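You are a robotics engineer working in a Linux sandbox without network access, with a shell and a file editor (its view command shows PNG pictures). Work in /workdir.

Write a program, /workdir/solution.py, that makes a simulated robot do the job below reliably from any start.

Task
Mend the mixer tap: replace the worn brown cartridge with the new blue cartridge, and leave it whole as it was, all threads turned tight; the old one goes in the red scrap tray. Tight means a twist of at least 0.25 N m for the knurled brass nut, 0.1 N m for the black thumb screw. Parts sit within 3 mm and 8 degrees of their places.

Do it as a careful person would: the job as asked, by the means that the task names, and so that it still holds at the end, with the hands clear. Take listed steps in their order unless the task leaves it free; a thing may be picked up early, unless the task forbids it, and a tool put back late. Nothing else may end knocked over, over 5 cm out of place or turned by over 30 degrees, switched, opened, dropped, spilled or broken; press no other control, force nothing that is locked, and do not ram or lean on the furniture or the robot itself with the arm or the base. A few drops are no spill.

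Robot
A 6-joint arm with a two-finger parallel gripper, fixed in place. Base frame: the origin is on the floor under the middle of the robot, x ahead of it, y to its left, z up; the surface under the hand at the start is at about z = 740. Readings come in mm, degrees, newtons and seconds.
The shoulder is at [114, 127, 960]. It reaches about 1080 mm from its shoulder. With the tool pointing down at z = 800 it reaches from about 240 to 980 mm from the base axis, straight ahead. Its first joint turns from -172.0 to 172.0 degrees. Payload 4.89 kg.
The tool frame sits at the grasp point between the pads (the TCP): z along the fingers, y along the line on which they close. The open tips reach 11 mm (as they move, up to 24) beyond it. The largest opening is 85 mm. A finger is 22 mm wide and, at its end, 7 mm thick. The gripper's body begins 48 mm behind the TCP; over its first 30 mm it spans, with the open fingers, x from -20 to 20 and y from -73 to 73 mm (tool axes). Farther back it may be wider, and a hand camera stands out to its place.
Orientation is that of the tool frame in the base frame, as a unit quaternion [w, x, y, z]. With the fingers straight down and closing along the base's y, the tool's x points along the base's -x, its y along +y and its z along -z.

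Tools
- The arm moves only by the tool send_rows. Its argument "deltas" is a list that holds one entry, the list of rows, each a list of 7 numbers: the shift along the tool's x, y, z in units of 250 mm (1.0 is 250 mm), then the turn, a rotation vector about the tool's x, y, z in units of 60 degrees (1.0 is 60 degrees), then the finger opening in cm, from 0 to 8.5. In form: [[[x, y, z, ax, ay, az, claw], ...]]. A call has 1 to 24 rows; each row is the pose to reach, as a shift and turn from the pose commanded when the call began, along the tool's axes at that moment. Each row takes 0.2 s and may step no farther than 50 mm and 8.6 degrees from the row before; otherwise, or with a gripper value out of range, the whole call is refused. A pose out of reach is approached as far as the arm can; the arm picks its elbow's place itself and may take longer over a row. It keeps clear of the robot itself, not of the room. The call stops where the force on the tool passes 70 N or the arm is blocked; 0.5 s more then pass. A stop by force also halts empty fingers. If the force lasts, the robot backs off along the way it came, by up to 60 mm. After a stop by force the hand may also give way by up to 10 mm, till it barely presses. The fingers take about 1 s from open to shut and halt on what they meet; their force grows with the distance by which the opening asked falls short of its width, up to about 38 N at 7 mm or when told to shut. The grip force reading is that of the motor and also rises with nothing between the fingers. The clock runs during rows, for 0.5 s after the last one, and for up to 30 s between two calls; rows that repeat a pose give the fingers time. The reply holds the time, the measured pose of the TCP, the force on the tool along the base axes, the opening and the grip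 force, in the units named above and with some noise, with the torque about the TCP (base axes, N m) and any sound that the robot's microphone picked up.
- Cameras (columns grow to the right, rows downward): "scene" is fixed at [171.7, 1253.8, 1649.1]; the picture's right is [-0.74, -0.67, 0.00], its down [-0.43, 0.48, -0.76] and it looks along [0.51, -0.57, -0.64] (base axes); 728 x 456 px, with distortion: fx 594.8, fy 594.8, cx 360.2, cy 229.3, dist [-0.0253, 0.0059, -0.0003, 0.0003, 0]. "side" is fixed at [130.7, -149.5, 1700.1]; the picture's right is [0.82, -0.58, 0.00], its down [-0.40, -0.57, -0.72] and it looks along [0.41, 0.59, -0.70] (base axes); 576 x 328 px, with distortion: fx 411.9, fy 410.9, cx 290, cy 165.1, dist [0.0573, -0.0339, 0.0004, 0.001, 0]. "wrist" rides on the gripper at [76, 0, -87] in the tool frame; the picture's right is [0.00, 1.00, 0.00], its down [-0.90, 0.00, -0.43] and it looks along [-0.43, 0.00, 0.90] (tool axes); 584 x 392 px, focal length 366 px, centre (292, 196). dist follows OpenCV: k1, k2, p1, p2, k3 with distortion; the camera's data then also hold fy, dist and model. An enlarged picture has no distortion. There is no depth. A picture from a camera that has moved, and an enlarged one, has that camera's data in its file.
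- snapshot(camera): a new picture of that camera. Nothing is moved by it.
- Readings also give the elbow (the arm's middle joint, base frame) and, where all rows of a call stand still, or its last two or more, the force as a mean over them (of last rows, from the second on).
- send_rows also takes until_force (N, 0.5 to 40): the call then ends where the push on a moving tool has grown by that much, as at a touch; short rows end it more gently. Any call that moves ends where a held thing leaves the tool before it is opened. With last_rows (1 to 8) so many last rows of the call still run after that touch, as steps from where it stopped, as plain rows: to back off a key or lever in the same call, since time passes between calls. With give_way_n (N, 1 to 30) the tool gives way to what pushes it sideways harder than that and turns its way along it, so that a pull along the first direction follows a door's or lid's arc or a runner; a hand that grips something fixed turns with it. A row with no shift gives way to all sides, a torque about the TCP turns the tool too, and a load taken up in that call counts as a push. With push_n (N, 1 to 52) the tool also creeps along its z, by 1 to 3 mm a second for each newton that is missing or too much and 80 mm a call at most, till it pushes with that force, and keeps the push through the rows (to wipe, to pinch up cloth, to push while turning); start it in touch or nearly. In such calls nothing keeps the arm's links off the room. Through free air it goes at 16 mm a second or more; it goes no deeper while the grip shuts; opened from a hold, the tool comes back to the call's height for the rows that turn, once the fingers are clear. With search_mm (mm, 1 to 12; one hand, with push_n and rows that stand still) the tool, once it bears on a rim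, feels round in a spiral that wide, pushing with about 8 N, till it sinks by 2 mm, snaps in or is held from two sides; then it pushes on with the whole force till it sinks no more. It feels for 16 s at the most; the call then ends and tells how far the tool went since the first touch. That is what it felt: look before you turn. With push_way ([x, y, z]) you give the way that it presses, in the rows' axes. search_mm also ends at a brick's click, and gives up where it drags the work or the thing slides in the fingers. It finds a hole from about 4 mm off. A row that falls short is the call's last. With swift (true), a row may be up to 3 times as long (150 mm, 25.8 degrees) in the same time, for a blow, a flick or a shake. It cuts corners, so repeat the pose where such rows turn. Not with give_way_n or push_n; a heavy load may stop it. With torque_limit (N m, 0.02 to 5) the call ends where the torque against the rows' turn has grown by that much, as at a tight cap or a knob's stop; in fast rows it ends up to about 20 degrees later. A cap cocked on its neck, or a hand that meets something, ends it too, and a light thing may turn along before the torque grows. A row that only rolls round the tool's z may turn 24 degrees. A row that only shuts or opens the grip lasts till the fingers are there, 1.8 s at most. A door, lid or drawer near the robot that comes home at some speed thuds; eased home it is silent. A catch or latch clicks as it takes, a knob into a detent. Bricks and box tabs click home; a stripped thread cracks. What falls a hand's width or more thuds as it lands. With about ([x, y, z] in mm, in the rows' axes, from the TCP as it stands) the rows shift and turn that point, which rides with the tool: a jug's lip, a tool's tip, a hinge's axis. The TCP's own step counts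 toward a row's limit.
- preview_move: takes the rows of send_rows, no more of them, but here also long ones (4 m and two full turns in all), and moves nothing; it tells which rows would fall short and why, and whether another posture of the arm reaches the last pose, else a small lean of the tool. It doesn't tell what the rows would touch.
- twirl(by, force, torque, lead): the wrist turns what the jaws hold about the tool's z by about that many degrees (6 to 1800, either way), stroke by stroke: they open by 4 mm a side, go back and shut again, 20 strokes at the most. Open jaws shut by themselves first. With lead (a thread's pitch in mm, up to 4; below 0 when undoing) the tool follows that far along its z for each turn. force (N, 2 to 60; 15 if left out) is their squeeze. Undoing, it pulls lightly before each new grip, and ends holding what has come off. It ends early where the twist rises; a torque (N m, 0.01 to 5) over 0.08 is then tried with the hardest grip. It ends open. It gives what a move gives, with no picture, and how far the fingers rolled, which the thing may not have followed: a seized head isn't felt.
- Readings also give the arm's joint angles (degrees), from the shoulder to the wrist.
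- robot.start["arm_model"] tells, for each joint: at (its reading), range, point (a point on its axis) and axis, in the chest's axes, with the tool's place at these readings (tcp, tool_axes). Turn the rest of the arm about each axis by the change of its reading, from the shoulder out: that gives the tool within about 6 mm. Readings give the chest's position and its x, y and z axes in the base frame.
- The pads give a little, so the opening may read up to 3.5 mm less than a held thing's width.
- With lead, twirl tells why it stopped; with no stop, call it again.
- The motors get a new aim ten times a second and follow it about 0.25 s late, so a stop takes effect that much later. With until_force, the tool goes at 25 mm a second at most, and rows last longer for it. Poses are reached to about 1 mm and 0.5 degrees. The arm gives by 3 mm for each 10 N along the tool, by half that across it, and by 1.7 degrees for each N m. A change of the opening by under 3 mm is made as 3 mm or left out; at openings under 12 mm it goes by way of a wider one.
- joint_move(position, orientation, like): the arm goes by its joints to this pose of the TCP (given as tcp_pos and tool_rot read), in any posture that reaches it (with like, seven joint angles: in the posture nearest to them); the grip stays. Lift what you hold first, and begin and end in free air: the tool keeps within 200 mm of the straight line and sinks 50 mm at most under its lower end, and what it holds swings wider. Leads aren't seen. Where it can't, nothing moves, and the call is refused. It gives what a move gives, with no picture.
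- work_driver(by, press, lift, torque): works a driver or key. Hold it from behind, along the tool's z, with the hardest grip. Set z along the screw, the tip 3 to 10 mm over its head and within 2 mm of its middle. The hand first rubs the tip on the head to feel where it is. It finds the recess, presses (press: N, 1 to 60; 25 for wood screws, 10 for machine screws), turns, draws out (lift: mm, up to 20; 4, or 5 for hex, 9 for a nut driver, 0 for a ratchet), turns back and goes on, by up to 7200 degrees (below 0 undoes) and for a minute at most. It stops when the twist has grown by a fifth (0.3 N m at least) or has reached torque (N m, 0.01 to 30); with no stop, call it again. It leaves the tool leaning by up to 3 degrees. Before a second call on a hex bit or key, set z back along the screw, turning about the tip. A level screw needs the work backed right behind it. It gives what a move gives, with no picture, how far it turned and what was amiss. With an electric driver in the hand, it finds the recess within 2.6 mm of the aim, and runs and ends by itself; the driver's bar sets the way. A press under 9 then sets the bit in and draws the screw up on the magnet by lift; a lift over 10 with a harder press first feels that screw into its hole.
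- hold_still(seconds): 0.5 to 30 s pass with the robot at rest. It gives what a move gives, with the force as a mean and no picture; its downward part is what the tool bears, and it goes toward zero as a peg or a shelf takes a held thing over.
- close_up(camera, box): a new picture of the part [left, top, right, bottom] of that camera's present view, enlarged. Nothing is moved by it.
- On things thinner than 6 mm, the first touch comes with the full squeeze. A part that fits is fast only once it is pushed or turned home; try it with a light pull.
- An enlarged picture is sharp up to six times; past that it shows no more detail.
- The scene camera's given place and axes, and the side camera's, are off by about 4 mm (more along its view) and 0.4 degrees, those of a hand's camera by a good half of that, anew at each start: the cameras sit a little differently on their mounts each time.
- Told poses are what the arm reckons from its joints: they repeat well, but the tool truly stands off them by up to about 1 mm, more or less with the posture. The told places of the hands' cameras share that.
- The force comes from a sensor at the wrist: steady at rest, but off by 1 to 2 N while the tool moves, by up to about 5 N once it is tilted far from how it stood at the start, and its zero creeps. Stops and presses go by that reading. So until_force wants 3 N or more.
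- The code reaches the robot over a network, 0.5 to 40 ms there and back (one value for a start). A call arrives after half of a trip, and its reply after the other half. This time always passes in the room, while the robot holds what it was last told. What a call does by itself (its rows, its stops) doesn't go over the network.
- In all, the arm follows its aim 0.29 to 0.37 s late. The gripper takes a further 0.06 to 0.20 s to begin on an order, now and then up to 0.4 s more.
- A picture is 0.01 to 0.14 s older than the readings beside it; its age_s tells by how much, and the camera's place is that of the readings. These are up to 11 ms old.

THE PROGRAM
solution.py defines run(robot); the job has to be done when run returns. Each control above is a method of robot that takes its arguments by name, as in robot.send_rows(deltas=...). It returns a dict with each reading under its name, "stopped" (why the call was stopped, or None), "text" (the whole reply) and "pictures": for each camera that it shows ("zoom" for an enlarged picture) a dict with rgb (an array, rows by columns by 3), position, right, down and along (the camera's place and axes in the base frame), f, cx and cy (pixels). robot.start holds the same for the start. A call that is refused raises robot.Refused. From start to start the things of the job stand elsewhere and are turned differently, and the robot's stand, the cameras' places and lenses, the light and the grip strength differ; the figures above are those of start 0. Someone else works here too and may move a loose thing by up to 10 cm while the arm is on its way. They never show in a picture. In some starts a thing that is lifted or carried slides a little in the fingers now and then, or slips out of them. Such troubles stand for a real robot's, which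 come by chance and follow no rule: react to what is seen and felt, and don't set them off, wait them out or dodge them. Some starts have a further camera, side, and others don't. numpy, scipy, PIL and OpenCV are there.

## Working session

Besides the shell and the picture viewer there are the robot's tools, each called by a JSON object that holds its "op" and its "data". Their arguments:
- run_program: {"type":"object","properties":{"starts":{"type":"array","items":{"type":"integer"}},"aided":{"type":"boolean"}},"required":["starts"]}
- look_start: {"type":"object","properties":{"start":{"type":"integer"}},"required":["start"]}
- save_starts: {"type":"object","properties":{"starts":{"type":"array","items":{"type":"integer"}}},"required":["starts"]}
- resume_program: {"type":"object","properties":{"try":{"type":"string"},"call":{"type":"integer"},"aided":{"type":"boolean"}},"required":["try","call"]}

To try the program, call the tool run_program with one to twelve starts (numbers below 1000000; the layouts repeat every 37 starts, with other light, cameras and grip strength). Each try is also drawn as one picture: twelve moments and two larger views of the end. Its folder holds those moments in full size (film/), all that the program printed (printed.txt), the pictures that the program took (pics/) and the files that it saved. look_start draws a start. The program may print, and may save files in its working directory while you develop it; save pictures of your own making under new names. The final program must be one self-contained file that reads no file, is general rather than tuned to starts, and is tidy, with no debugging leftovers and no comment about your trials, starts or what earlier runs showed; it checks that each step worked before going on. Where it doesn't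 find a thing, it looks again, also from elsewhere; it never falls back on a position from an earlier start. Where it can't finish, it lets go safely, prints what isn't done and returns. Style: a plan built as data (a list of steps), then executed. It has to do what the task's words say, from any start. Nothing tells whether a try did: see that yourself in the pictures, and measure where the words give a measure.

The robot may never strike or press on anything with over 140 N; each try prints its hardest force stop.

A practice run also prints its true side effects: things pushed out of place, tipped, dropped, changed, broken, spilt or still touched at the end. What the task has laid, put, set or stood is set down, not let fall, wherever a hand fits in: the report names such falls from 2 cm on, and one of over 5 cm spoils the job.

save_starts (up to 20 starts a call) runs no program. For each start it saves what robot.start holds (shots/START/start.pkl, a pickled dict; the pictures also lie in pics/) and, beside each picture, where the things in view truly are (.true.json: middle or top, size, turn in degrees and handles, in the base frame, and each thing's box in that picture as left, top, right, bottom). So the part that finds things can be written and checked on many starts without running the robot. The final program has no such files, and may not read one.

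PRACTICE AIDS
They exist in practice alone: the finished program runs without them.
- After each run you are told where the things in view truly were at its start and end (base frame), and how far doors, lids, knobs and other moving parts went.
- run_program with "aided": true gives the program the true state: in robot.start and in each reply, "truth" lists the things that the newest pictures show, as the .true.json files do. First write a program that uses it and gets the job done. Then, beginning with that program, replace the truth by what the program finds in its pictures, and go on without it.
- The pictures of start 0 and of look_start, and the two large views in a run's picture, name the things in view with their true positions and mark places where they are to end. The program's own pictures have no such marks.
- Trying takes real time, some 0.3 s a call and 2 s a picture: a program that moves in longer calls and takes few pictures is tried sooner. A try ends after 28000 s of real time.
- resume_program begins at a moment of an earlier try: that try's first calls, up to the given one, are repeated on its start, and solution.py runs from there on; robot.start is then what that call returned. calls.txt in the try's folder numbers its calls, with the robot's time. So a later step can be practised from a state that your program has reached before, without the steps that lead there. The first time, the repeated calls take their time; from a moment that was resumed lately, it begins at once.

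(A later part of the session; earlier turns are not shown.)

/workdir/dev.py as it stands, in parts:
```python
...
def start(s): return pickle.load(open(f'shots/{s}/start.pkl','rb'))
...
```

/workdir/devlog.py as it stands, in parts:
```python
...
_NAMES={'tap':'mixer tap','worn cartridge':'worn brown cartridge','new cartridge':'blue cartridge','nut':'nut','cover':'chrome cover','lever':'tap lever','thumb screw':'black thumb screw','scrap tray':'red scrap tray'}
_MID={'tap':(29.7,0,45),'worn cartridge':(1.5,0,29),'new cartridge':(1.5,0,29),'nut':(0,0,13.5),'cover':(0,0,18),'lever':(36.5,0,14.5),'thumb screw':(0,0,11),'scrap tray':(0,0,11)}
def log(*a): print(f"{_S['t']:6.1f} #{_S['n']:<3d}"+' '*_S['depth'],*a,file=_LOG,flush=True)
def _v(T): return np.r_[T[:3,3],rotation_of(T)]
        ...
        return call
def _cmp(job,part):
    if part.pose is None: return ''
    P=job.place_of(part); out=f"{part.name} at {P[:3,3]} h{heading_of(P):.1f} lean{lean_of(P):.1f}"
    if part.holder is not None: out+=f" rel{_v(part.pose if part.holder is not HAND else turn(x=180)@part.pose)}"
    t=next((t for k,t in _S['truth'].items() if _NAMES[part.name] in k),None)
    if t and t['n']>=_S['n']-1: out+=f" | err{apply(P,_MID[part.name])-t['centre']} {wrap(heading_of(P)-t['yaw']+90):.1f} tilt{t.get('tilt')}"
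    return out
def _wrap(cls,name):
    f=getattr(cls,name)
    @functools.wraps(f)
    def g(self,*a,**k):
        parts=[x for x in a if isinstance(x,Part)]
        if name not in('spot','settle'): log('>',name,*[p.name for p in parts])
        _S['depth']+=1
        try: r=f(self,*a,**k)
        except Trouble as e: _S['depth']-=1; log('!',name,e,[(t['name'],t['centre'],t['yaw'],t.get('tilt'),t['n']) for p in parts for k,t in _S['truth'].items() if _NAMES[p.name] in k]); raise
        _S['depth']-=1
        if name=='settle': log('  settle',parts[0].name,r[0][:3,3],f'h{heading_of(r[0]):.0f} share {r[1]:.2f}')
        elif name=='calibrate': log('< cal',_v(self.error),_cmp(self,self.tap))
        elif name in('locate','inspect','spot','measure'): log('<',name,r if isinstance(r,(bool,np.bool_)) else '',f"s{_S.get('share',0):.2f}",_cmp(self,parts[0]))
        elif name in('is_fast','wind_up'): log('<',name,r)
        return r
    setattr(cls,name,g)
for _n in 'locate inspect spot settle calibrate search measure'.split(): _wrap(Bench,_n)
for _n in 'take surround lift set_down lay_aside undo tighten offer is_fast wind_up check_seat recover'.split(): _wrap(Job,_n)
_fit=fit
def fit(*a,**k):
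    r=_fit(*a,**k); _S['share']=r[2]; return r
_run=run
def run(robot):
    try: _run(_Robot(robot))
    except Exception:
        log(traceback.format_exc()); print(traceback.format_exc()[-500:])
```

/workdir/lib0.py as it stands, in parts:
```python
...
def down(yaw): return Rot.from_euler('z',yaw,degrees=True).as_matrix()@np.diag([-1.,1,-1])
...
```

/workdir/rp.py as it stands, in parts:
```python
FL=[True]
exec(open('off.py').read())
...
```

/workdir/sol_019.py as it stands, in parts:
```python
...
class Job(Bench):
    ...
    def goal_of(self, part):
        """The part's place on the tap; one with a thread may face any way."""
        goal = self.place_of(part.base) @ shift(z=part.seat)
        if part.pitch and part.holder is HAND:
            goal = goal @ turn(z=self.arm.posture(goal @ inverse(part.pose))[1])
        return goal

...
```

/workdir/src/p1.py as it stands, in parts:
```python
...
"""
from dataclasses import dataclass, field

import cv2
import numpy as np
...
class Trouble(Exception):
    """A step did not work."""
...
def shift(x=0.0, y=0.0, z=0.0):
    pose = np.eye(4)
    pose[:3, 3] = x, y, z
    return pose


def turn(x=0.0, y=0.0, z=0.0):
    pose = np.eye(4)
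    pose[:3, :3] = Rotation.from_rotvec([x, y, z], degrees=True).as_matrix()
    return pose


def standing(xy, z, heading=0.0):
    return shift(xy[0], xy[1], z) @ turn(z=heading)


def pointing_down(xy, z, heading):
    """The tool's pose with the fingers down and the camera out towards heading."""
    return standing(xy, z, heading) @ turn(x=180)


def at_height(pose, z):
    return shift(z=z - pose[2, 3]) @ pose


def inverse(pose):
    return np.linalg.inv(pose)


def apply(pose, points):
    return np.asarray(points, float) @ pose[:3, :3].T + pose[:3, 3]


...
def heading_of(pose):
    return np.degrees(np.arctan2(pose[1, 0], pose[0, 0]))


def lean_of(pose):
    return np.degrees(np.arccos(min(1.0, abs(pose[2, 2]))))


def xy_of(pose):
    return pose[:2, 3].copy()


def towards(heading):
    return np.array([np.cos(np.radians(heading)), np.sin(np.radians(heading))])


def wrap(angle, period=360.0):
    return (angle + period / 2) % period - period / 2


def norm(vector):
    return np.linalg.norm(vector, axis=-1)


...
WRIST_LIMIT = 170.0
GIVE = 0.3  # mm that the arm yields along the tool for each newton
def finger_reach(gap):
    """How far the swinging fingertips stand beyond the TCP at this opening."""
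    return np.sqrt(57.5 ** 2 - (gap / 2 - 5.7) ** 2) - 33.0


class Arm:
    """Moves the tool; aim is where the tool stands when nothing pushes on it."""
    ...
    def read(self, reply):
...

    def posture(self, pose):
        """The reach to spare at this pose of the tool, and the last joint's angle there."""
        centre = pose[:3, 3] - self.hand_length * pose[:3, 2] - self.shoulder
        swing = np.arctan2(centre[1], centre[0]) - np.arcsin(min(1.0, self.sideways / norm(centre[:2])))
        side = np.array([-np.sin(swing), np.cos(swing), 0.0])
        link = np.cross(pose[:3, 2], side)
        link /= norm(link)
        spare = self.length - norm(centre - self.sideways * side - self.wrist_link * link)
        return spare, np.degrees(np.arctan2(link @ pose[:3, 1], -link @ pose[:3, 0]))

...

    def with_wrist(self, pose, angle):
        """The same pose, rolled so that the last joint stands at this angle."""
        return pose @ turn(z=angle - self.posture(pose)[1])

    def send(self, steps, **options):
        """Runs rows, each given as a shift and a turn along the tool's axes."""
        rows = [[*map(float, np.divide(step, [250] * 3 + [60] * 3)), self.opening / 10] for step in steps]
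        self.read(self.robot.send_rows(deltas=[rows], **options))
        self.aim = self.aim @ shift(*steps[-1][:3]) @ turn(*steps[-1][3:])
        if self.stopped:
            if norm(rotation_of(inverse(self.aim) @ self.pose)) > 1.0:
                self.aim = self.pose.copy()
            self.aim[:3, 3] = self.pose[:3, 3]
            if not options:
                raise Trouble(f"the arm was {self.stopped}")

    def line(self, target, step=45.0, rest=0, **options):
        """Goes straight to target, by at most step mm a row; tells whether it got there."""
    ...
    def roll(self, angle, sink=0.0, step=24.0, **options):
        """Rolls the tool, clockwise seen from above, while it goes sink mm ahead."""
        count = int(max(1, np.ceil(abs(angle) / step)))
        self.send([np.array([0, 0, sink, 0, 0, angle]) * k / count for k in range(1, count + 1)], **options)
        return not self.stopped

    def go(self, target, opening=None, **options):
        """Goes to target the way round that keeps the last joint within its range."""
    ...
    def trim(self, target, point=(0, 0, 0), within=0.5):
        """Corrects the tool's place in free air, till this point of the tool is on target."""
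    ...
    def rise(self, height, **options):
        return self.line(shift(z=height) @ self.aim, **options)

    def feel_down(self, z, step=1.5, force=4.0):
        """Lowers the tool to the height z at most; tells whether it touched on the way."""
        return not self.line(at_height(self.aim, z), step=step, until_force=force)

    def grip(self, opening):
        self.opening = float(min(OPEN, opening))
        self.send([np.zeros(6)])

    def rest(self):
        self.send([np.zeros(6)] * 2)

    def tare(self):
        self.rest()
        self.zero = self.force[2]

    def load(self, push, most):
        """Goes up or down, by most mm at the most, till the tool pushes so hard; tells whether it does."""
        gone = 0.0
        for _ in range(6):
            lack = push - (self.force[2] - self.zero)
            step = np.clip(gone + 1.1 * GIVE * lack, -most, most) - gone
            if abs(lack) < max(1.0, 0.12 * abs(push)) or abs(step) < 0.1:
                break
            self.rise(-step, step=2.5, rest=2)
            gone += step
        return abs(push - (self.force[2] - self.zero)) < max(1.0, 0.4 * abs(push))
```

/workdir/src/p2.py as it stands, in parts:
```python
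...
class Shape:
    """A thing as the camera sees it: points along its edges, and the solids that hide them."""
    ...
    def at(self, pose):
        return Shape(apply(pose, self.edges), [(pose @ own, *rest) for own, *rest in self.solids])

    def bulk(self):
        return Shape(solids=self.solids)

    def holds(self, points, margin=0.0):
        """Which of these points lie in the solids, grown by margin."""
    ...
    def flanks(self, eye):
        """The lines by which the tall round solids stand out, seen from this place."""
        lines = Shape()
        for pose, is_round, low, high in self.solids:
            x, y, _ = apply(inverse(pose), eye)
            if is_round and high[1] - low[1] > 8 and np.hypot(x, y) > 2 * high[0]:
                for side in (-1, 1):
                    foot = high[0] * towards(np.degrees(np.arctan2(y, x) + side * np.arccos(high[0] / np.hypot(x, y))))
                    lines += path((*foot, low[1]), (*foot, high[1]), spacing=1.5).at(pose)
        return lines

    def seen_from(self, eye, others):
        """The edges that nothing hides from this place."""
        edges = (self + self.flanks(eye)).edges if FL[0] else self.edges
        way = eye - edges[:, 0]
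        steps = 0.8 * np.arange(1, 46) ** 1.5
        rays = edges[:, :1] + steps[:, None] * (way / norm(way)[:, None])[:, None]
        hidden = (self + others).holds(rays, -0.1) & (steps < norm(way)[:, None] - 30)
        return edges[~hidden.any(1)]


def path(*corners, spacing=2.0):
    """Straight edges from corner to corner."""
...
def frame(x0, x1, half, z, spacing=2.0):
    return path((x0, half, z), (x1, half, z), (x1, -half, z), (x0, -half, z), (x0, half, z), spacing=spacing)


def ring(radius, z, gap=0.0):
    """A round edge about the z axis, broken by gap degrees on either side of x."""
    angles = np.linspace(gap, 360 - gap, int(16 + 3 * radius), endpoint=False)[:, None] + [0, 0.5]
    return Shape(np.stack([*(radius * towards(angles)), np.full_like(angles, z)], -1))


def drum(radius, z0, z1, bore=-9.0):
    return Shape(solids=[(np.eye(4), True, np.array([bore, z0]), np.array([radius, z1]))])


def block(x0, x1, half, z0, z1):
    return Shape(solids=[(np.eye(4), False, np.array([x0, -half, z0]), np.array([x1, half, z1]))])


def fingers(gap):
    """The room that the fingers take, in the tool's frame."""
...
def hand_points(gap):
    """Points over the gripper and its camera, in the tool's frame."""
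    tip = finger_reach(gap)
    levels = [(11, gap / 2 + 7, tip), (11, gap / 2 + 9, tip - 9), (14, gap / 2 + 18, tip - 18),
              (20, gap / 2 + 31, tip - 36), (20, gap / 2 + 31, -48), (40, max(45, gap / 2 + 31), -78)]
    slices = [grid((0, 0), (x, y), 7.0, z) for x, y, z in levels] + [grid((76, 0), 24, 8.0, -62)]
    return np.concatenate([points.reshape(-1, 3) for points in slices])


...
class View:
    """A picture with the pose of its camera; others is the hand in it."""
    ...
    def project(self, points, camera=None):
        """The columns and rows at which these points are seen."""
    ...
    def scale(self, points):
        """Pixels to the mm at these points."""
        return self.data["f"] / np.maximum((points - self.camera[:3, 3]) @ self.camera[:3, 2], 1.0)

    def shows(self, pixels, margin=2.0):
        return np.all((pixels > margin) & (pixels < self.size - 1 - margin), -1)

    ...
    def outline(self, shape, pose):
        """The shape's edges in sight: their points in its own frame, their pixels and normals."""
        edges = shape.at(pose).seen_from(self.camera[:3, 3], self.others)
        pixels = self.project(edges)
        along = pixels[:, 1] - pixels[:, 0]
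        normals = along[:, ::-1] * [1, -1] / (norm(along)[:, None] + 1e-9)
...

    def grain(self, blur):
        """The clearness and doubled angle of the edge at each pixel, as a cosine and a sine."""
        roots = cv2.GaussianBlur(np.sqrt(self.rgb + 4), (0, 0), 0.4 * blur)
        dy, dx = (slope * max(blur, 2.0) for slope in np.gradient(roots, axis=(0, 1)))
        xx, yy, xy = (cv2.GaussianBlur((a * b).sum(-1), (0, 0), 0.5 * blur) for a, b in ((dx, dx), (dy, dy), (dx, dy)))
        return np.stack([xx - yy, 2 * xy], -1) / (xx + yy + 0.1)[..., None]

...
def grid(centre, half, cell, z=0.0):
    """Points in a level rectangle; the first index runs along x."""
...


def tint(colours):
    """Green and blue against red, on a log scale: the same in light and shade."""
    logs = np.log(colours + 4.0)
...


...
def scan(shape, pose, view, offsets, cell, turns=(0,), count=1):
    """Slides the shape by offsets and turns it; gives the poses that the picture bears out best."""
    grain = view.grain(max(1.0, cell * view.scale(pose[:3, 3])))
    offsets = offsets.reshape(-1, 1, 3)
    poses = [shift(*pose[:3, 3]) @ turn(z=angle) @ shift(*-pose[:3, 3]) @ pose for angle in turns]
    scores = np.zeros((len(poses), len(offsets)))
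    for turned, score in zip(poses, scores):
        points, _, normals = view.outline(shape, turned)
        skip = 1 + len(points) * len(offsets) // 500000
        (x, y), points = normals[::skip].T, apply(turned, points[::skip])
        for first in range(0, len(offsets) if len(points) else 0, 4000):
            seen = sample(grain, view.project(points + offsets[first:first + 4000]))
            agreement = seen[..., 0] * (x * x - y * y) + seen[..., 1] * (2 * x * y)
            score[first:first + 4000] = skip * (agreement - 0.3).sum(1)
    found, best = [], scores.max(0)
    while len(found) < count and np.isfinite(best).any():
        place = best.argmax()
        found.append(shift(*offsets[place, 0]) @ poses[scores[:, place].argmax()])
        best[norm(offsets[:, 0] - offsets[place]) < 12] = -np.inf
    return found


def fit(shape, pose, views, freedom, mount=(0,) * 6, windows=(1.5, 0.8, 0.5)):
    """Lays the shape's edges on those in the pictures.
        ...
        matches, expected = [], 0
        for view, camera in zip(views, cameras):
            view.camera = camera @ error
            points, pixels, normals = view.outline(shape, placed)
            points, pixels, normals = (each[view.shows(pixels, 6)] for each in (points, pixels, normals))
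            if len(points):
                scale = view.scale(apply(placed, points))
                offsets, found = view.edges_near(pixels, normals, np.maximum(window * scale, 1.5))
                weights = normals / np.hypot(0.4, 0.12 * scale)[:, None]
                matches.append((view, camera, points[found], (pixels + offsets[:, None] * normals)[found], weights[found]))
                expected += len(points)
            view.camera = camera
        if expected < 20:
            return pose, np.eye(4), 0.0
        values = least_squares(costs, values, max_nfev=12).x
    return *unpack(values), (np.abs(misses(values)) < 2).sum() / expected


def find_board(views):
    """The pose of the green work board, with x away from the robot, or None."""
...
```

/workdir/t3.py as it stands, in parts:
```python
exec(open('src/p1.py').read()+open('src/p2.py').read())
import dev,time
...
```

View /workdir/v/a.png

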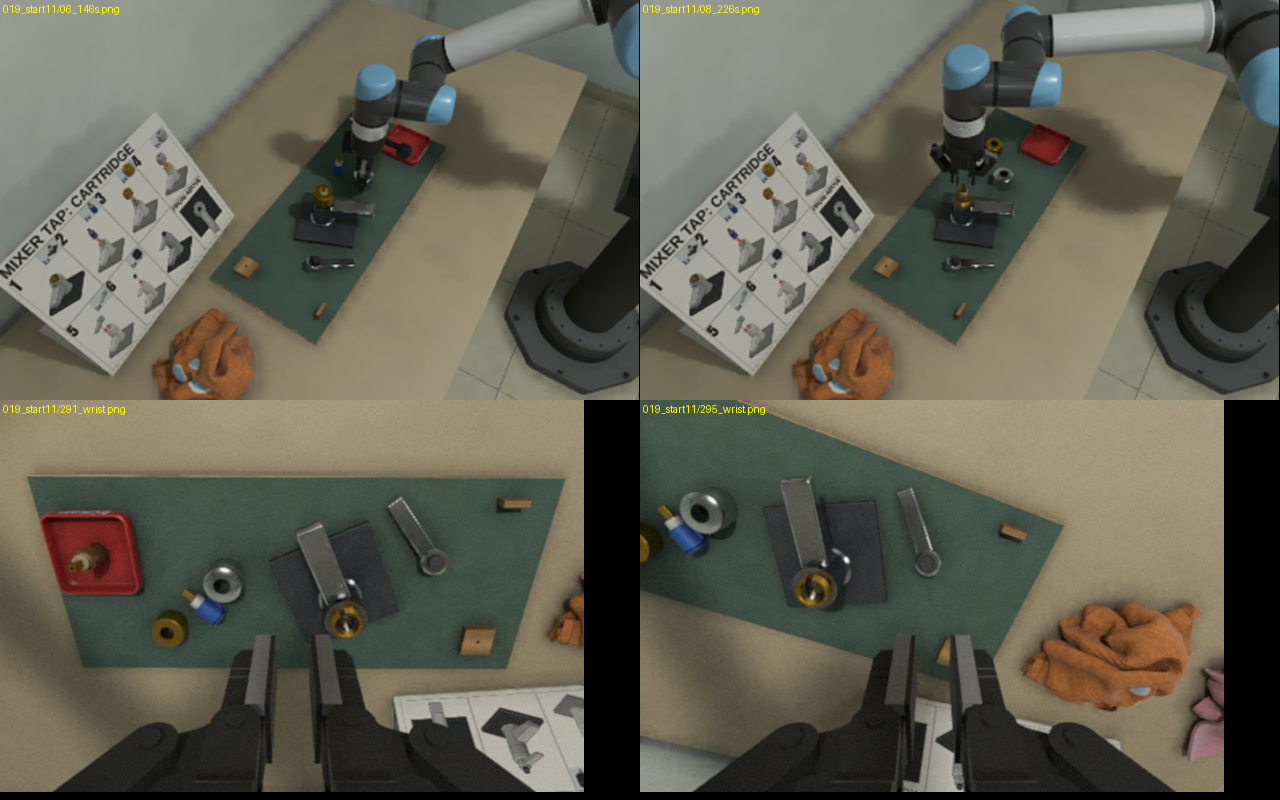

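```bash
cd /workdir && cp -r src src_v2 && python3 - <<'EOF'
p=open('src/p2.py').read()
p=p.replace("edges = (self + self.flanks(eye)).edges if FL[0] else self.edges","edges = (self + self.flanks(eye)).edges")
p=p.replace('''                for side in (-1, 1):
                    foot = high[0] * towards(np.degrees(np.arctan2(y, x) + side * np.arccos(high[0] / np.hypot(x, y))))
''','''                for aside in np.arccos(high[0] / np.hypot(x, y)) * np.array([-1, 1]):
                    foot = high[0] * towards(np.degrees(np.arctan2(y, x) + aside))
''')
p=p.replace("[grid((76, 0), 24, 8.0, -62)]","[grid((76, 0), 22, 8.0, -76)]")
p=p.replace('''        xx, yy, xy = (cv2.GaussianBlur((a * b).sum(-1), (0, 0), 0.5 * blur) for a, b in ((dx, dx), (dy, dy), (dx, dy)))
''','''        xx, yy, xy = (cv2.GaussianBlur(product.sum(-1), (0, 0), 0.5 * blur) for product in (dx * dx, dy * dy, dx * dy))
''')
p=p.replace('''                weights = normals / np.hypot(0.4, 0.12 * scale)[:, None]
                matches.append((view, camera, points[found], (pixels + offsets[:, None] * normals)[found], weights[found]))
''','''                pixels, weights = pixels + offsets[:, None] * normals, normals / np.hypot(0.4, 0.12 * scale)[:, None]
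                matches.append((view, camera, points[found], pixels[found], weights[found]))
''')
open('src/p2.py','w').write(p)

p=open('src/p1.py').read()
p=p.replace("from dataclasses import dataclass, field\n","from dataclasses import dataclass, field\nfrom itertools import islice\n")
a=p.index("    def posture(self, pose):"); b=p.index("    def with_wrist(")
p=p[:a]+'''    def wrist_joints(self, pose):
        """Where the three joints of the wrist lie at this pose of the tool, from the hand back."""
        centre = pose[:3, 3] - self.hand_length * pose[:3, 2]
        x, y, _ = centre - self.shoulder
        swing = np.arctan2(y, x) - np.arcsin(min(1.0, self.sideways / np.hypot(x, y)))
        side = np.array([-np.sin(swing), np.cos(swing), 0.0])
        link = np.cross(pose[:3, 2], side)
        return np.cumsum([centre, -self.wrist_link * link / norm(link), -self.sideways * side], 0)

    def posture(self, pose):
        """The reach to spare at this pose of the tool, and the last joint's angle there."""
        last, middle, first = self.wrist_joints(pose)
        x, y, _ = (last - middle) @ pose[:3, :3]
        return self.length - norm(first - self.shoulder), np.degrees(np.arctan2(y, -x))

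    def can_reach(self, pose):
        spare, wrist = self.posture(pose)
        return spare > 2.0 and abs(wrist) <= WRIST_LIMIT

    def eased(self, pose):
        """The pose, leaning outwards by the few degrees that it may take to bring it in reach."""
        x, y = xy_of(pose) - self.shoulder[:2]
        for lean in np.arange(0, 10, 0.5) / np.hypot(x, y):
            leaning = turned_in_place(pose, turn(lean * y, -lean * x))
            if self.posture(leaning)[0] > 2.0:
                return leaning
        return pose

'''+p[b:]
p=p.replace('''def inverse(pose):''','''def turned_in_place(pose, rotation):
    return shift(*pose[:3, 3]) @ rotation @ shift(*-pose[:3, 3]) @ pose


def inverse(pose):''')
p=p.replace('''        self.read(self.robot.send_rows(deltas=[rows], **options))
        self.aim = self.aim @ shift(*steps[-1][:3]) @ turn(*steps[-1][3:])
''','''        reply = self.read(self.robot.send_rows(deltas=[rows], **options))
        self.aim = self.aim @ shift(*steps[-1][:3]) @ turn(*steps[-1][3:])
        if "out of reach" in reply["text"] and norm(self.aim[:3, 3] - self.pose[:3, 3]) > 3:
            self.aim = self.pose.copy()
            raise Trouble("the arm doesn't reach so far")
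''')
p=p.replace('''    def grip(self, opening):''','''    def feel_round(self, push):
        """Presses down and feels round till the held thing sinks into its place."""
        self.send([np.zeros(6)] * 3, push_n=push, search_mm=2, push_way=(-self.aim[2, :3]).tolist())
        self.aim[:3, 3] = self.pose[:3, 3]

    def grip(self, opening):''')
p=p.replace("step = np.clip(gone + 1.1 * GIVE * lack, -most, most) - gone","step = np.clip(gone + 1.3 * GIVE * lack, -most, most) - gone")
p=p.replace("abs(lack) < max(1.0, 0.12 * abs(push))","abs(lack) < max(1.5, 0.12 * abs(push))").replace("< max(1.0, 0.4 * abs(push))","< max(1.5, 0.4 * abs(push))")
open('src/p1.py','w').write(p)
p=open('src/p2.py').read()
p=p.replace("poses = [shift(*pose[:3, 3]) @ turn(z=angle) @ shift(*-pose[:3, 3]) @ pose for angle in turns]","poses = [turned_in_place(pose, turn(z=angle)) for angle in turns]")
open('src/p2.py','w').write(p)
EOF
cat > src/p3.py <<'EOF'


# ------------------------------------------------------------------- parts

TABLE_Z = 740.0
BOARD_Z = 749.0
BOARD_HALF = np.array([130.0, 305.0])
TRAVEL_Z = 930.0
ANY_SIDE = tuple(range(0, 360, 30))
ANY_TURN = tuple(range(0, 360, 10))

# Tints against the board's green, each with its tolerance.
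GREEN = ((0.0, 0.0), 0.09)
TAN = ((-0.285, -0.35), 0.09)
GREY = ((-0.18, -0.08), 0.12)
RED = ((-1.35, -1.3), 0.45)
BLUE = ((0.25, 0.9), 0.55)
BROWN = ((-0.42, -0.75), 0.25)
BRASS = ((-0.45, -1.5), 0.55)


@dataclass(eq=False)
class Part:
    """A thing of the job. One that has fallen over is known by another Part, one of its forms."""
    name: str
    shape: Shape
    height: float
    paint: tuple
    turns: tuple = (0,)      # headings in which it looks different
    keyed: bool = False      # whether only a small lug tells its heading
    deck: Shape = None       # the part of it on which others can come to rest
    width: float = 0.0       # between the jaws
    pinch: float = 0.0       # height of the fingertips on it
    sides: tuple = ANY_SIDE  # headings of the tool that can take it
    base: object = None      # the part on which it sits
    seat: float = 0.0        # height of its foot on that part
    entry: float = 0.0       # how far over its seat it begins to engage
    pitch: float = 0.0       # of its thread
    thread: float = 0.0      # how far over its seat the thread ends
    torque: float = 0.0      # N m to which it is tightened
    snap: float = 0.0        # N that snap it on or off
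    stands: bool = True      # whether it can be stood on the bench
    rest: np.ndarray = field(default_factory=shift)  # its pose there
    forms: list = field(default_factory=list)        # upright, on its side, upside down
    tipped: object = None    # the form that it takes when its x is tipped up,
    lay: np.ndarray = None   # and that form's pose in its frame
    holder: object = None    # the part or the hand that carries it
    pose: np.ndarray = None  # in the holder's frame, else in the base frame


def add_forms(part, shape, radius, middle, can_invert=True):
    """Adds the ways in which a round part comes to rest after a fall; middle is the height to grip it at."""
    hold = dict(paint=part.paint, width=2 * radius, sides=(180, 0), forms=part.forms)
    lay, flip = shift(x=-middle, z=radius) @ turn(y=90), shift(z=part.height) @ turn(y=180)
    lying = Part(f"lying {part.name}", shape.at(lay), 2 * radius, turns=ANY_TURN, pinch=max(radius - 7, 2.5),
                 tipped=part, lay=lay, **hold)
    inverted = Part(f"upturned {part.name}", shape.at(flip), part.height, pinch=max(part.height - middle - 7, 2.5),
                    tipped=lying, lay=flip @ inverse(lay), **hold)
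    part.forms += [lying, inverted] if can_invert else [lying]


def make_parts():
    """The tap with its parts fitted, the new cartridge and the scrap tray."""
    plate = block(-53, 76, 64.5, 0, 12.5)
    spout = block(20, 112, 13, -16, 1) + path((30, 13, 0), (111, 13, 0), (111, -13, 0), (30, -13, 0), spacing=5)
    shape = (plate + frame(-53.4, 76.3, 64.8, 12.8, spacing=4) + spout.at(shift(z=66) @ turn(y=-4.8))
             + ring(27.1, 17.9) + drum(26.5, 12, 17) + ring(24, 78) + drum(23.9, 17, 78)
             + ring(16.5, 90, 14) + ring(13.9, 90, 17) + drum(16.4, 78, 90, 14))
    tap = Part("tap", shape, 146, GREY, ANY_TURN, deck=plate)

    barrel = (ring(12.5, 1.3, 14) + ring(12.5, 32, 14) + drum(12.5, 0, 32)
              + ring(9.1, 32) + ring(9.1, 41) + drum(9.1, 32, 41))
    lug = (block(12, 15.4, 2.7, 8, 30.6)
           + path((12.4, 2.7, 30.6), (15.4, 2.7, 30.6), (15.4, -2.7, 30.6), (12.4, -2.7, 30.6), spacing=0.7)
           + path((15.4, 2.7, 30.6), (15.4, 2.7, 8), (15.4, -2.7, 8), (15.4, -2.7, 30.6), spacing=1.5))
    stem = (block(-4, 4, 4, 42, 57.6) + ring(1.85, 58)
            + frame(-4, 4, 4, 42.5, spacing=1.3) + frame(-4, 4, 4, 57.6, spacing=1))
    old, new = (Part(name, barrel + lug + stem, 58, paint, ANY_TURN, keyed=True,
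                     width=8, pinch=44, sides=(90, 270, 0, 180), base=tap, seat=72, entry=18)
                for name, paint in (("worn cartridge", BROWN), ("new cartridge", BLUE)))

    shape = (ring(21, 0.5) + ring(17, 0) + ring(21, 25.3) + drum(20.9, 0, 25.3, 17)
             + ring(19.9, 27) + ring(9.7, 27) + drum(19.8, 24, 27, 9.7))
    nut = Part("nut", shape, 27, BRASS, width=41.5, pinch=7.5,
               base=tap, seat=80, entry=10, pitch=1.5, thread=4.5, torque=0.36)

    shape = (ring(24, 0.5) + ring(22, 0) + drum(24, 0, 30, 22)
             + ring(22.6, 33.2) + ring(10.5, 36) + drum(22.5, 30, 33.2, 10.5))
    cover = Part("cover", shape, 36, GREY, width=48, pinch=11.5, sides=tuple(np.arange(22.5, 360, 45)),
                 base=tap, seat=78, entry=28, snap=22)

    tail = block(10, 88, 9.8, -5, 0) + path((20, 9.7, 0), (88, 9.7, 0), (88, -9.7, 0), (20, -9.7, 0), spacing=3)
    shape = (ring(15.8, 16.3, 40) + drum(15.8, 0, 16.3) + ring(12.9, 19.1, 40) + drum(12.9, 16, 19)
             + tail.at(shift(z=15.6) @ turn(y=-7.8)))
    lever = Part("lever", shape, 31, GREY, ANY_TURN, width=32, pinch=2.5, sides=(0, 180),
                 base=tap, seat=115, entry=15, rest=shift(z=4.4) @ turn(y=16))

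    head = ring(8, 22) + drum(8.8, 10, 20.3) + drum(7.9, 20, 22)
    screw = Part("thumb screw", head, 22, GREY, width=18, pinch=12.5, stands=False,
                 base=lever, seat=9, entry=9, pitch=0.8, thread=3.0, torque=0.19)

    wall = block(47, 50, 50, 0, 20.2) + path((50.3, -38, 20.3), (50.3, 38, 20.3), spacing=4)
    shape = sum((wall.at(turn(z=angle)) for angle in (0, 90, 180, 270)), Shape())
    tray = Part("scrap tray", shape, 22, RED, tuple(range(0, 90, 6)), deck=block(-47, 47, 47, 0, 4))

    parts = dict(tap=tap, old=old, nut=nut, cover=cover, lever=lever, screw=screw, new=new, tray=tray)
    for part in parts.values():
        part.forms.append(part)
    for part in (old, nut, cover, lever, screw):
        part.holder, part.pose = part.base, shift(z=part.seat)
    for part in (old, new):
        add_forms(part, barrel + drum(4.5, 42, 57.6), 12.5, 18, can_invert=False)
    add_forms(nut, nut.shape, 21, 14)
    add_forms(cover, cover.shape, 24, 17)
    add_forms(screw, head + ring(8.8, 10) + ring(2, 0) + drum(2, 0, 10), 9, 16)
    return parts
EOF
cat > src/p4.py <<'EOF'


# ----------------------------------------------------------- what is where

HAND = "hand"
SURE = 0.5  # the share of a thing's edges that must be found


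class Bench:
    """Keeps track of where the things are, by looking with the hand's camera."""

    def __init__(self, robot):
        self.robot = robot
        self.arm = Arm(robot)
        self.parts = make_parts()
        self.things = [form for part in self.parts.values() for form in part.forms]
        self.tap, self.tray = self.parts["tap"], self.parts["tray"]
        self.lens = View(robot.start["pictures"]["wrist"])
        self.mount = inverse(self.arm.pose) @ self.lens.told
        self.error = np.eye(4)  # how the camera truly sits against its told place
        self.board = None
        self.green = None

    # -- the record

    def place_of(self, part):
        if part.holder is None:
            return part.pose
        return (self.arm.pose if part.holder is HAND else self.place_of(part.holder)) @ part.pose

    def seat_of(self, part):
        return self.place_of(part.base) @ shift(z=part.seat)

    @staticmethod
    def note(part, holder, pose):
        """Notes that the part has this form now, and this pose on holder."""
        for form in part.forms:
            form.holder = form.pose = None
        part.holder, part.pose = holder, pose

    def attach(self, part, holder, place=None):
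        """Notes that the part is now carried by holder, at this place in the base frame."""
        place = self.place_of(part) if place is None else place
        self.note(part, holder, np.eye(4))
        part.pose = inverse(self.place_of(part)) @ place

    @staticmethod
    def form_of(part):
        return next((form for form in part.forms if form.pose is not None), None)

    def root(self, part):
        """The loose or held thing that carries the part, or else the part itself."""
        return self.root(part.holder) if isinstance(part.holder, Part) else part

    def riders(self, holder):
        return [part for part in self.things if part.holder is holder and part.pose is not None]

    def held(self):
        return next(iter(self.riders(HAND)), None)

    def loose(self):
        return self.riders(None)

    def shape_of(self, part, without=None):
        """The part with all that it carries, in its own frame."""
        carried = [rider for rider in self.riders(part) if rider is not without]
        return sum((self.shape_of(rider, without).at(rider.pose) for rider in carried), part.shape)

    def surroundings(self, part=None):
        """All that stands on the bench but this part."""
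        return sum((self.shape_of(each, part).at(each.pose) for each in self.loose() if each is not part), Shape())

    def in_the_way(self, part, tool):
        """What may hide the part from the camera, with the tool at this pose."""
        hand, held = fingers(self.arm.gap), self.held()
        if held not in (None, part):
            hand += self.shape_of(held).at(held.pose)
        return (hand.at(tool) + self.surroundings(part)).bulk()

    def floor_at(self, xy, part=None):
        """The height on which a part rests at this place."""
        for thing in self.loose():
            if thing.deck and part not in (self.tap, self.tray):
                if thing.deck.holds(apply(inverse(thing.pose), [*xy, thing.pose[2, 3] + 1])):
                    return thing.pose[2, 3] + thing.deck.solids[0][3][2]
        on_board = np.all(np.abs(apply(inverse(self.board), [*xy, 0])[:2]) < BOARD_HALF)
        return BOARD_Z if on_board else TABLE_Z

    # -- taking pictures

    def aloft(self, pose):
        return self.arm.eased(at_height(pose, max(pose[2, 3], TRAVEL_Z)))

    def travel(self, target):
        """Goes over everything to the place above target, at travelling height."""
        arm = self.arm
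        if arm.aim[2, 3] < TRAVEL_Z - 2:
            arm.line(self.aloft(arm.aim), step=25)
        arm.go(self.aloft(target), rest=1)

    def wide_view(self):
        view = View(self.robot.snapshot(camera="wrist")["pictures"]["wrist"])
        view.camera = view.told @ self.error
        return view

    def focus(self, part):
        """The edges by which the part is measured, in the base frame."""
        edges = self.shape_of(part).edges
        return Shape(edges[norm(edges[:, 0, :2]) < (80 if part is self.tray else 30)]).at(self.place_of(part))

    def close_view(self, part, margin=40):
        pixels = self.lens.project(self.focus(part).edges[:, 0], self.arm.pose @ self.mount @ self.error)
        size = self.lens.size
        half = size / 2 * np.clip(np.max((np.ptp(pixels, axis=0) + margin) / size), 0.2, 1.0)
        middle = np.clip((pixels.min(0) + pixels.max(0)) / 2, half, size - half)
        reply = self.robot.close_up(camera="wrist", box=[int(side) for side in (*(middle - half), *(middle + half))])
        view = View(reply["pictures"]["zoom"], self.in_the_way(part, self.arm.pose))
        view.camera = view.told @ self.error
        return view

    def viewpoints(self, part, wrist, target=None):
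        """Poses of the tool from which most of the part, or of a target's edges, is in sight."""
        target = target or self.focus(part) + self.shape_of(part).at(self.place_of(part)).bulk()
        middle = pointing_down(target.edges[:, 0].mean(0), TRAVEL_Z, 0)
        offsets = ((45, 0), (30, 55), (30, -55), (80, 0)) if self.held() else ((0, 0), (-50, 0), (-100, 0))
        for swing in (0, 60, -60, 120, -120, 180):
            for x, y in offsets:
                tool = self.aloft(self.arm.with_wrist(middle, np.clip(wrap(wrist + swing), -160, 160)) @ shift(-x, -y))
                camera = tool @ self.mount
                seen = target.seen_from(camera[:3, 3], self.in_the_way(part, tool))
                count = self.lens.shows(self.lens.project(seen[:, 0], camera), 10).sum()
                if self.arm.can_reach(tool) and count >= 0.75 * len(target.seen_from(camera[:3, 3], Shape())):
                    yield tool
                    break

    def overlook(self, x=0.0, y=0.0, swing=0.0):
        """Takes a picture of the board from high up, aimed at this point of it."""
        middle, heading = apply(self.board, [x, y, 0])[:2], heading_of(self.board) + 180
        for back in range(110, 900, 10):
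            pose = pointing_down(middle + back * towards(heading), 1100, heading + swing)
            if self.arm.can_reach(pose):
                self.travel(pose)
                break
        return self.wide_view()

    # -- reading them

    def matches(self, view, points, paint):
        """Where a grid of points shows this paint."""
        colours = cv2.GaussianBlur(view.colours(points), (0, 0), 0.7)
        return (norm(tint(colours) - self.green - paint[0]) < paint[1]) & (colours.sum(-1) > 20)

    def settle(self, part, pose, view, radius):
        """Fits a part that rests near this pose; gives the better pose and how well it fits."""
        shape, cell = self.shape_of(part), max(0.6, 1.5 / view.scale(pose[:3, 3]))
        turns = (0, -4, 4, -8, 8) if len(part.turns) > 1 else (0,)
        pose, = scan(shape, pose, view, grid((0, 0), radius, cell), cell, turns)
        if part.keyed and cell < 0.7:
            pose, = scan(shape, pose, view, grid((0, 0), 0.9, 0.3), 0.3, range(0, 360, 5))
        level, freedom = shift(*pose[:3, 3]), (3, 3, 0.3, 0, 0, 5 * (len(turns) > 1))
        better, _, share = fit(shape.at(inverse(level) @ pose), level, [view], freedom, windows=(2 * cell, cell, 0.5))
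        pose = better @ inverse(level) @ pose
        inside = apply(pose, 0.85 * view.outline(shape, pose)[0])
        return pose, share * (len(inside) > 0 and self.matches(view, inside[None], part.paint).mean() > 0.15)

    def spot(self, part, view, centre, half):
        """Searches a picture for a loose part, within half of centre; gives its pose and how well it fits."""
        view.others = self.in_the_way(part, self.arm.pose)
        points = grid(centre, half, 3.0, BOARD_Z + 0.6 * min(part.height, 45))
        likely = cv2.blur(self.matches(view, points, part.paint).astype(np.float32), (11, 11)) > 0.15
        for other in self.loose():
            if other not in (part, self.tray):
                likely &= norm(points[..., :2] - xy_of(other.pose)) > (30 if other is self.tap else 20)
        if not likely.any():
            return None, 0.0
        middle = points[likely].mean(0)
        heading = heading_of(self.board) + 180 if part.pose is None else heading_of(part.pose)
        pose = standing(middle, self.floor_at(centre, part) if np.max(half) < 50 else BOARD_Z, heading) @ part.rest
        guesses = scan(self.shape_of(part), pose, view, points[likely] - middle, 3.0, part.turns, count=4)
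        guesses = [at_height(guess, self.floor_at(xy_of(guess), part) + part.rest[2, 3]) for guess in guesses]
        return max((self.settle(part, guess, view, 9) for guess in guesses), key=lambda found: found[1])

    def identify(self, forms, view, centre, half):
        """Notes the one of a part's forms that a picture bears out best; gives it, or None."""
        self.note(forms[0], None, None)
        pose, share, form = max(((*self.spot(form, view, centre, half), form) for form in forms), key=lambda f: f[1])
        if share > SURE:
            self.note(form, None, pose)
        return self.form_of(form)

    def review(self):
        """Follows the loose things that the camera should show, in case one was moved; gives the picture."""
        view = self.wide_view()
        for part in self.loose():
            view.others = self.in_the_way(part, self.arm.pose)
            _, pixels, _ = view.outline(self.shape_of(part), part.pose)
            whole = self.shape_of(part).at(part.pose).seen_from(view.camera[:3, 3], Shape())
            if view.shows(pixels, 6).sum() > 0.75 * len(whole):
                pose, share = self.settle(part, part.pose, view, 9)
                if share <= SURE:
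                    pose, share = self.spot(part, view, xy_of(part.pose), 130)
                if share > SURE and norm(xy_of(pose) - xy_of(part.pose)) > 4:
                    part.pose = pose
        return view

    def measure(self, part):
        """Measures a loose part from where the hand is; tells whether it stands about where it was."""
        pose, share = self.settle(part, part.pose, self.close_view(part), 6)
        if share > SURE:
            part.pose = pose
        return share > SURE

    def inspect(self, part):
        """Measures how a part sits in the fingers; tells whether it was made out."""
        view, place = self.close_view(part), self.place_of(part)
        pivot = self.arm.pose @ shift(z=finger_reach(self.arm.gap) - 7)
        shape = (part.shape + self.shape_of(part).bulk()).at(inverse(pivot) @ place)
        freedom, best = (4, 1, 4, 1.5, 6, 4 * (len(part.turns) > 1)), 0.0
        for lean in (0, -6, 6, -12, 12, -20, 20):
            offsets = apply(pivot, grid((0, 0), (9, 1.5) if best else 1.5, 0.5)) - pivot[:3, 3]
            guess, = scan(shape, pivot @ turn(y=lean), view, offsets, 0.5)
            pose, _, share = fit(shape, guess, [view], freedom, windows=(2, 1.5, 1, 0.7, 0.5))
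            if share > best:
                best, found = share, pose
            if best > SURE + 0.2:
                break
        if best > SURE:
            self.attach(part, HAND, found @ inverse(pivot) @ place)
        return best > SURE

    def gauge(self, part, wrist):
        """Looks for a part on its base, and measures how it sits there; tells whether it was made out."""
        self.note(part, part.base, shift(z=part.seat))
        self.locate(part, wrist)
        view, shape = self.close_view(part, 70), part.shape + self.shape_of(part).bulk()
        heights = np.outer(np.arange(-2, part.entry + 2, 0.5), [0, 0, 1])
        guess, = scan(shape, self.seat_of(part), view, heights, 0.7)
        freedom = (0.7, 0.7, 3, 2, 3, 4 * (len(part.turns) > 1))
        pose, _, share = fit(shape, guess, [view], freedom, windows=(2, 1.5, 1, 0.7, 0.5))
        if share > SURE:
            self.attach(part, part.base, pose)
        return share > SURE

    # -- going to look

    def seek(self, part):
        """Finds a part that has gone astray, on its base or on the bench, however it has come to rest."""
        form, part = self.form_of(part), part.forms[0]
        last = xy_of(self.board if form is None else self.place_of(form))
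        if part.base and self.root(part.base) is self.tap and norm(last - xy_of(self.tap.pose)) < 30:
            if self.gauge(part, 0) or self.gauge(part, 120):
                return
        x, y, _ = apply(inverse(self.board), [*last, 0])
        for place in ((x, y, 0), (x, y + 80, 70), (x, y - 80, -70), (-100, 200, 0), (-100, -200, 0)):
            self.note(part, None, None)
            form = self.identify(part.forms, self.overlook(*place), xy_of(self.board), (330, 480))
            for tool in islice(self.viewpoints(form, 0), 2) if form else ():
                self.travel(tool)
                centre, view = xy_of(form.pose), self.close_view(form, 110)
                if self.identify(part.forms, view, centre, 36):
                    return
                self.note(form, None, standing(centre, BOARD_Z) @ form.rest)
        self.note(part, None, None)
        raise Trouble(f"the {part.name} is nowhere to be seen")

    def locate(self, part, wrist=0.0):
        """Measures where a part is, from close by, and follows it if it was moved; gives the form that it has."""
        for _ in range(4):
            if self.form_of(part) is None:
                self.seek(part)
            thing = self.root(self.form_of(part))
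            before = xy_of(thing.pose)
            for tool in islice(self.viewpoints(thing, wrist), 2):
                self.travel(tool)
                self.review()
                if norm(xy_of(thing.pose) - before) > 25:
                    break
                if self.measure(thing):
                    return self.form_of(part)
            else:
                self.seek(thing)
        raise Trouble(f"the {part.name} can't be made out")

    def calibrate(self):
        """Finds how the camera sits on the hand, from pictures of the tap taken all round."""
        tap, views, places = self.tap, [], []
        shape = self.shape_of(tap)
        for wrist in (-120, 0, 120):
            self.travel(next(self.viewpoints(tap, wrist), self.arm.aim))
            views += [self.wide_view(), self.close_view(tap)]
            views[-2].others = views[-1].others
            places += scan(shape, tap.pose, views[-1], grid((0, 0), 18, 0.8), 0.8)
        places = np.array(places)[:, :3, 3]
        drift = np.mean([(places.mean(0) - place) @ view.camera[:3, :3] for place, view in zip(places, views[1::2])], 0)
        for view in views:
            view.camera = view.camera @ shift(*drift)
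        pose, error, share = fit(shape, standing(places.mean(0), BOARD_Z, heading_of(tap.pose)), views,
                                 (3, 3, 0, 0, 0, 3), (4, 4, 6, 0.5, 0.5, 0.5), windows=(3, 2, 1.5, 1, 0.7, 0.5, 0.5))
        if share < SURE + 0.1:
            raise Trouble("the pictures of the tap don't agree")
        tap.pose, self.error = pose, self.error @ shift(*drift) @ error
EOF
cat > src/p5.py <<'EOF'


# ----------------------------------------------------------------- the job

STROKE = 330.0
SLANT = 45.0  # a fallen part is taken at this slant, so that it can be tipped up by twice as much
LEANS = (0, 8, -8, 16, -16, 24, -24, 32, -32)


class Job(Bench):
    """The steps of the repair. Each can be run again after a trouble, and goes on from what it finds."""

    def __init__(self, robot):
        super().__init__(robot)
        self.room = None  # points on the bench, and which of them were seen to be bare
        self.span = 0.0   # the width of what was last clasped

    # -- where the hand can go

    def can_work_at(self, tool):
        return all(map(self.arm.can_reach, (tool, shift(z=18) @ tool, self.aloft(tool))))

    def is_clear(self, part, tool, opening, margin):
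        """Whether the hand and the wrist keep off the bench and all but this part, at this pose."""
        others, hand = self.surroundings(part), apply(tool, hand_points(opening))
        wrist = np.vstack([self.arm.wrist_joints(tool), apply(tool, [0, 0, -150])])
        wrist = wrist[wrist[:, 2] < BOARD_Z + 230]
        x, y, z = apply(inverse(self.board), wrist).T
        return (hand[:, 2].min() > self.floor_at(xy_of(tool)) + 1 and not others.holds(hand, margin).any()
                and np.all((x < BOARD_HALF[0]) & (abs(y) < BOARD_HALF[1]) & (z > 70))
                and not others.holds(wrist, 65).any())

    @staticmethod
    def grasp(part, side, lean=0.0):
        """The tool's pose on a part, in the part's frame."""
        back = finger_reach(part.width) - 7 + 12 * abs(np.sin(np.radians(lean)))
        return shift(z=part.pinch + 7) @ turn(z=side) @ turn(y=lean) @ shift(z=back) @ turn(x=180)

    def choose_grasp(self, part, place, leans=LEANS):
        """The handiest pose in which to take the part at this place, or None."""
        options = []
        for rank, side in enumerate(part.sides):
            for order, lean in enumerate((SLANT * towards(side)[0] if part.tipped else 0, *leans)):
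                grasp = self.grasp(part, side, lean)
                if self.can_work_at(place @ grasp):
                    fits = part.pitch or not part.base or self.can_work_at(self.seat_of(part) @ grasp)
                    cost = 8 * order + 50 * (not fits) + rank * (len(part.turns) > 1)
                    options.append((cost + abs(self.arm.posture(place @ grasp)[1]) / 60, place @ grasp))
        for margin in (5, 2):
            for _, tool in sorted(options, key=lambda option: option[0]):
                if isinstance(part.holder, Part) or self.is_clear(part, tool, part.width + 14, margin):
                    return tool
        return None

    # -- taking

    def surround(self, part, tool):
        """Brings the open jaws down round the part."""
        arm = self.arm
        arm.opening = part.width + 14
        self.travel(tool)
        above = shift(z=part.height - part.pinch + 6) @ tool
        arm.line(arm.eased(above), step=30)
        if part.holder is None:
            before = part.pose
            if not self.measure(part):
                raise Trouble(f"the {part.name} is no longer where it was")
            above, tool = (part.pose @ inverse(before) @ pose for pose in (above, tool))
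        arm.trim(arm.eased(above), within=1.0)
        if not arm.line(tool, step=4.0, until_force=4.0):
            raise Trouble(f"the fingers met something over the {part.name}")
        arm.trim(tool)
        arm.tare()

    def has_grip(self):
        return abs(self.arm.gap - self.span) < 4

    def check_grip(self, part):
        if not self.has_grip():
            raise Trouble(f"the {part.name} isn't between the fingers")

    def check_hold(self, part):
        self.check_grip(part)
        if not self.inspect(part):
            raise Trouble(f"the {part.name} can't be made out in the hand")

    def clasp(self, part):
        self.span = part.width
        self.arm.grip(0)
        self.check_grip(part)

    def lift(self, part):
        """Draws the clasped part off the tap, or off the bench."""
        arm, holder, pose = self.arm, part.holder, part.pose
        self.attach(part, HAND)
        free = arm.eased(shift(z=part.entry + 4 if holder else 8) @ arm.aim)
        if not arm.line(free, step=4.0, until_force=max(7, part.snap)) and self.has_grip():
            self.note(part, holder, pose)
            raise Trouble(f"the {part.name} doesn't come free")
        self.check_grip(part)
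        for rider in self.riders(part):
            rider.pose = shift(z=rider.seat)
        arm.line(self.aloft(arm.aim), step=25, rest=1)
        self.check_hold(part)

    def take(self, part):
        """Picks the part up; or its neighbour, if that leaves no room for the fingers."""
        part = self.locate(part)
        place = self.place_of(part)
        others = [other for other in self.loose() if other.width and other is not part]
        others.sort(key=lambda other: norm(xy_of(other.pose) - xy_of(place)))
        for each in [part] + [other for other in others if norm(xy_of(other.pose) - xy_of(place)) < 110]:
            each = part if each is part else self.locate(each)
            tool = self.choose_grasp(each, self.place_of(each))
            if tool is not None:
                self.surround(each, tool)
                self.clasp(each)
                return self.lift(each)
        raise Trouble(f"the hand can't get at the {part.name}")

    def fetch(self, part, goal_of):
        """Gets the part into the hand, in a hold that reaches its goal; stands it up first if it fell over."""
        for _ in range(12):
            held = self.held()
            slanted = held is not None and lean_of(held.pose) > SLANT - 8
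            if held is None:
                self.take(part)
            elif held is part and not (slanted and part.stands) and goal_of(part) is not None:
                return
            elif held in part.forms[1:] and slanted and (held.pose[2, 0] < 0):
                self.note(held.tipped, HAND, held.pose @ held.lay)
            else:
                self.lay_aside(held)
        raise Trouble(f"the hand gets no good hold on the {part.name}")

    # -- setting down

    def release(self, part, holder, pose):
        """Opens the jaws and rises, leaving the part at this pose on holder."""
        self.note(part, holder, pose)
        self.arm.grip(self.span + 12)
        self.arm.line(self.aloft(self.arm.aim), step=15, rest=1)

    def set_down(self, part, goal):
        """Stands the held part at goal, feeling for the surface."""
        arm = self.arm
        self.travel(goal @ inverse(part.pose))
        arm.line(arm.eased(shift(z=25) @ goal @ inverse(part.pose)), step=30, rest=1)
        self.check_hold(part)
        tool = goal @ inverse(part.pose)
        touched = not arm.line(shift(z=6) @ tool, step=4.0, until_force=4.0) or arm.feel_down(tool[2, 3] - 4)
        self.check_grip(part)
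        if not touched or arm.pose[2, 3] > tool[2, 3] + 3:
            raise Trouble(f"the {part.name} doesn't meet the surface where it should")
        place = self.place_of(part)
        self.release(part, None, standing(xy_of(place), goal[2, 3] - part.rest[2, 3], heading_of(place)) @ part.rest)

    def poses_at(self, part, point):
        """Poses in which the held part can be stood on this point, the handiest first."""
        goals = [standing(point, point[2], heading) @ part.rest for heading in ANY_SIDE]
        goals.sort(key=lambda goal: abs(self.arm.posture(goal @ inverse(part.pose))[1]))
        return (goal for goal in goals if self.can_work_at(goal @ inverse(part.pose)))

    def parking_place(self, part):
        """A bare, roomy place for the held part, from which it can well be taken again; or None."""
        points, bare = self.room
        bare = bare.copy()
        for edge in self.surroundings().edges[:, 0]:
            bare &= norm(points[..., :2] - edge[:2]) > 4
        space = 5.0 * cv2.distanceTransform(np.pad(bare, 1).astype(np.uint8), cv2.DIST_L2, 5)[1:-1, 1:-1]
        to_tap = norm(points[..., :2] - xy_of(self.tap.pose))
        to_others = np.min([norm(points[..., :2] - xy_of(other.pose)) for other in self.loose()], 0)
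        cost = to_tap / 8 + 3 * np.maximum(0, 55 - space) + np.maximum(0, 100 - to_others)
        cost += 6 * (BOARD_Z - points[..., 2])
        usable = ((space > 30) & (to_tap > 115))[::3, ::3]
        for point in points[::3, ::3][usable][np.argsort(cost[::3, ::3][usable])]:
            for goal in self.poses_at(part, point):
                local = (apply(goal, part.shape.edges[:, 0]) - points[0, 0]) @ self.board[:3, :2]
                if (map_coordinates(space, local.T / 5.0, order=1).min() > 8
                        and self.is_clear(part, goal @ inverse(part.pose), self.span + 12, 12)
                        and self.choose_grasp(part, goal, leans=()) is not None):
                    return goal
        return None

    def lay_aside(self, part):
        """Sets the held part down on a bare place, after a look at that place."""
        if not part.stands:
            self.note(part.forms[1], HAND, part.pose @ inverse(part.forms[1].lay))
            part = part.forms[1]
        for _ in range(4):
            goal = self.parking_place(part)
            if goal is None:
                break
            patch = (ring(self.span / 2 + 14, 0) + ring(8, 0)).at(standing(xy_of(goal), goal[2, 3] - part.rest[2, 3]))
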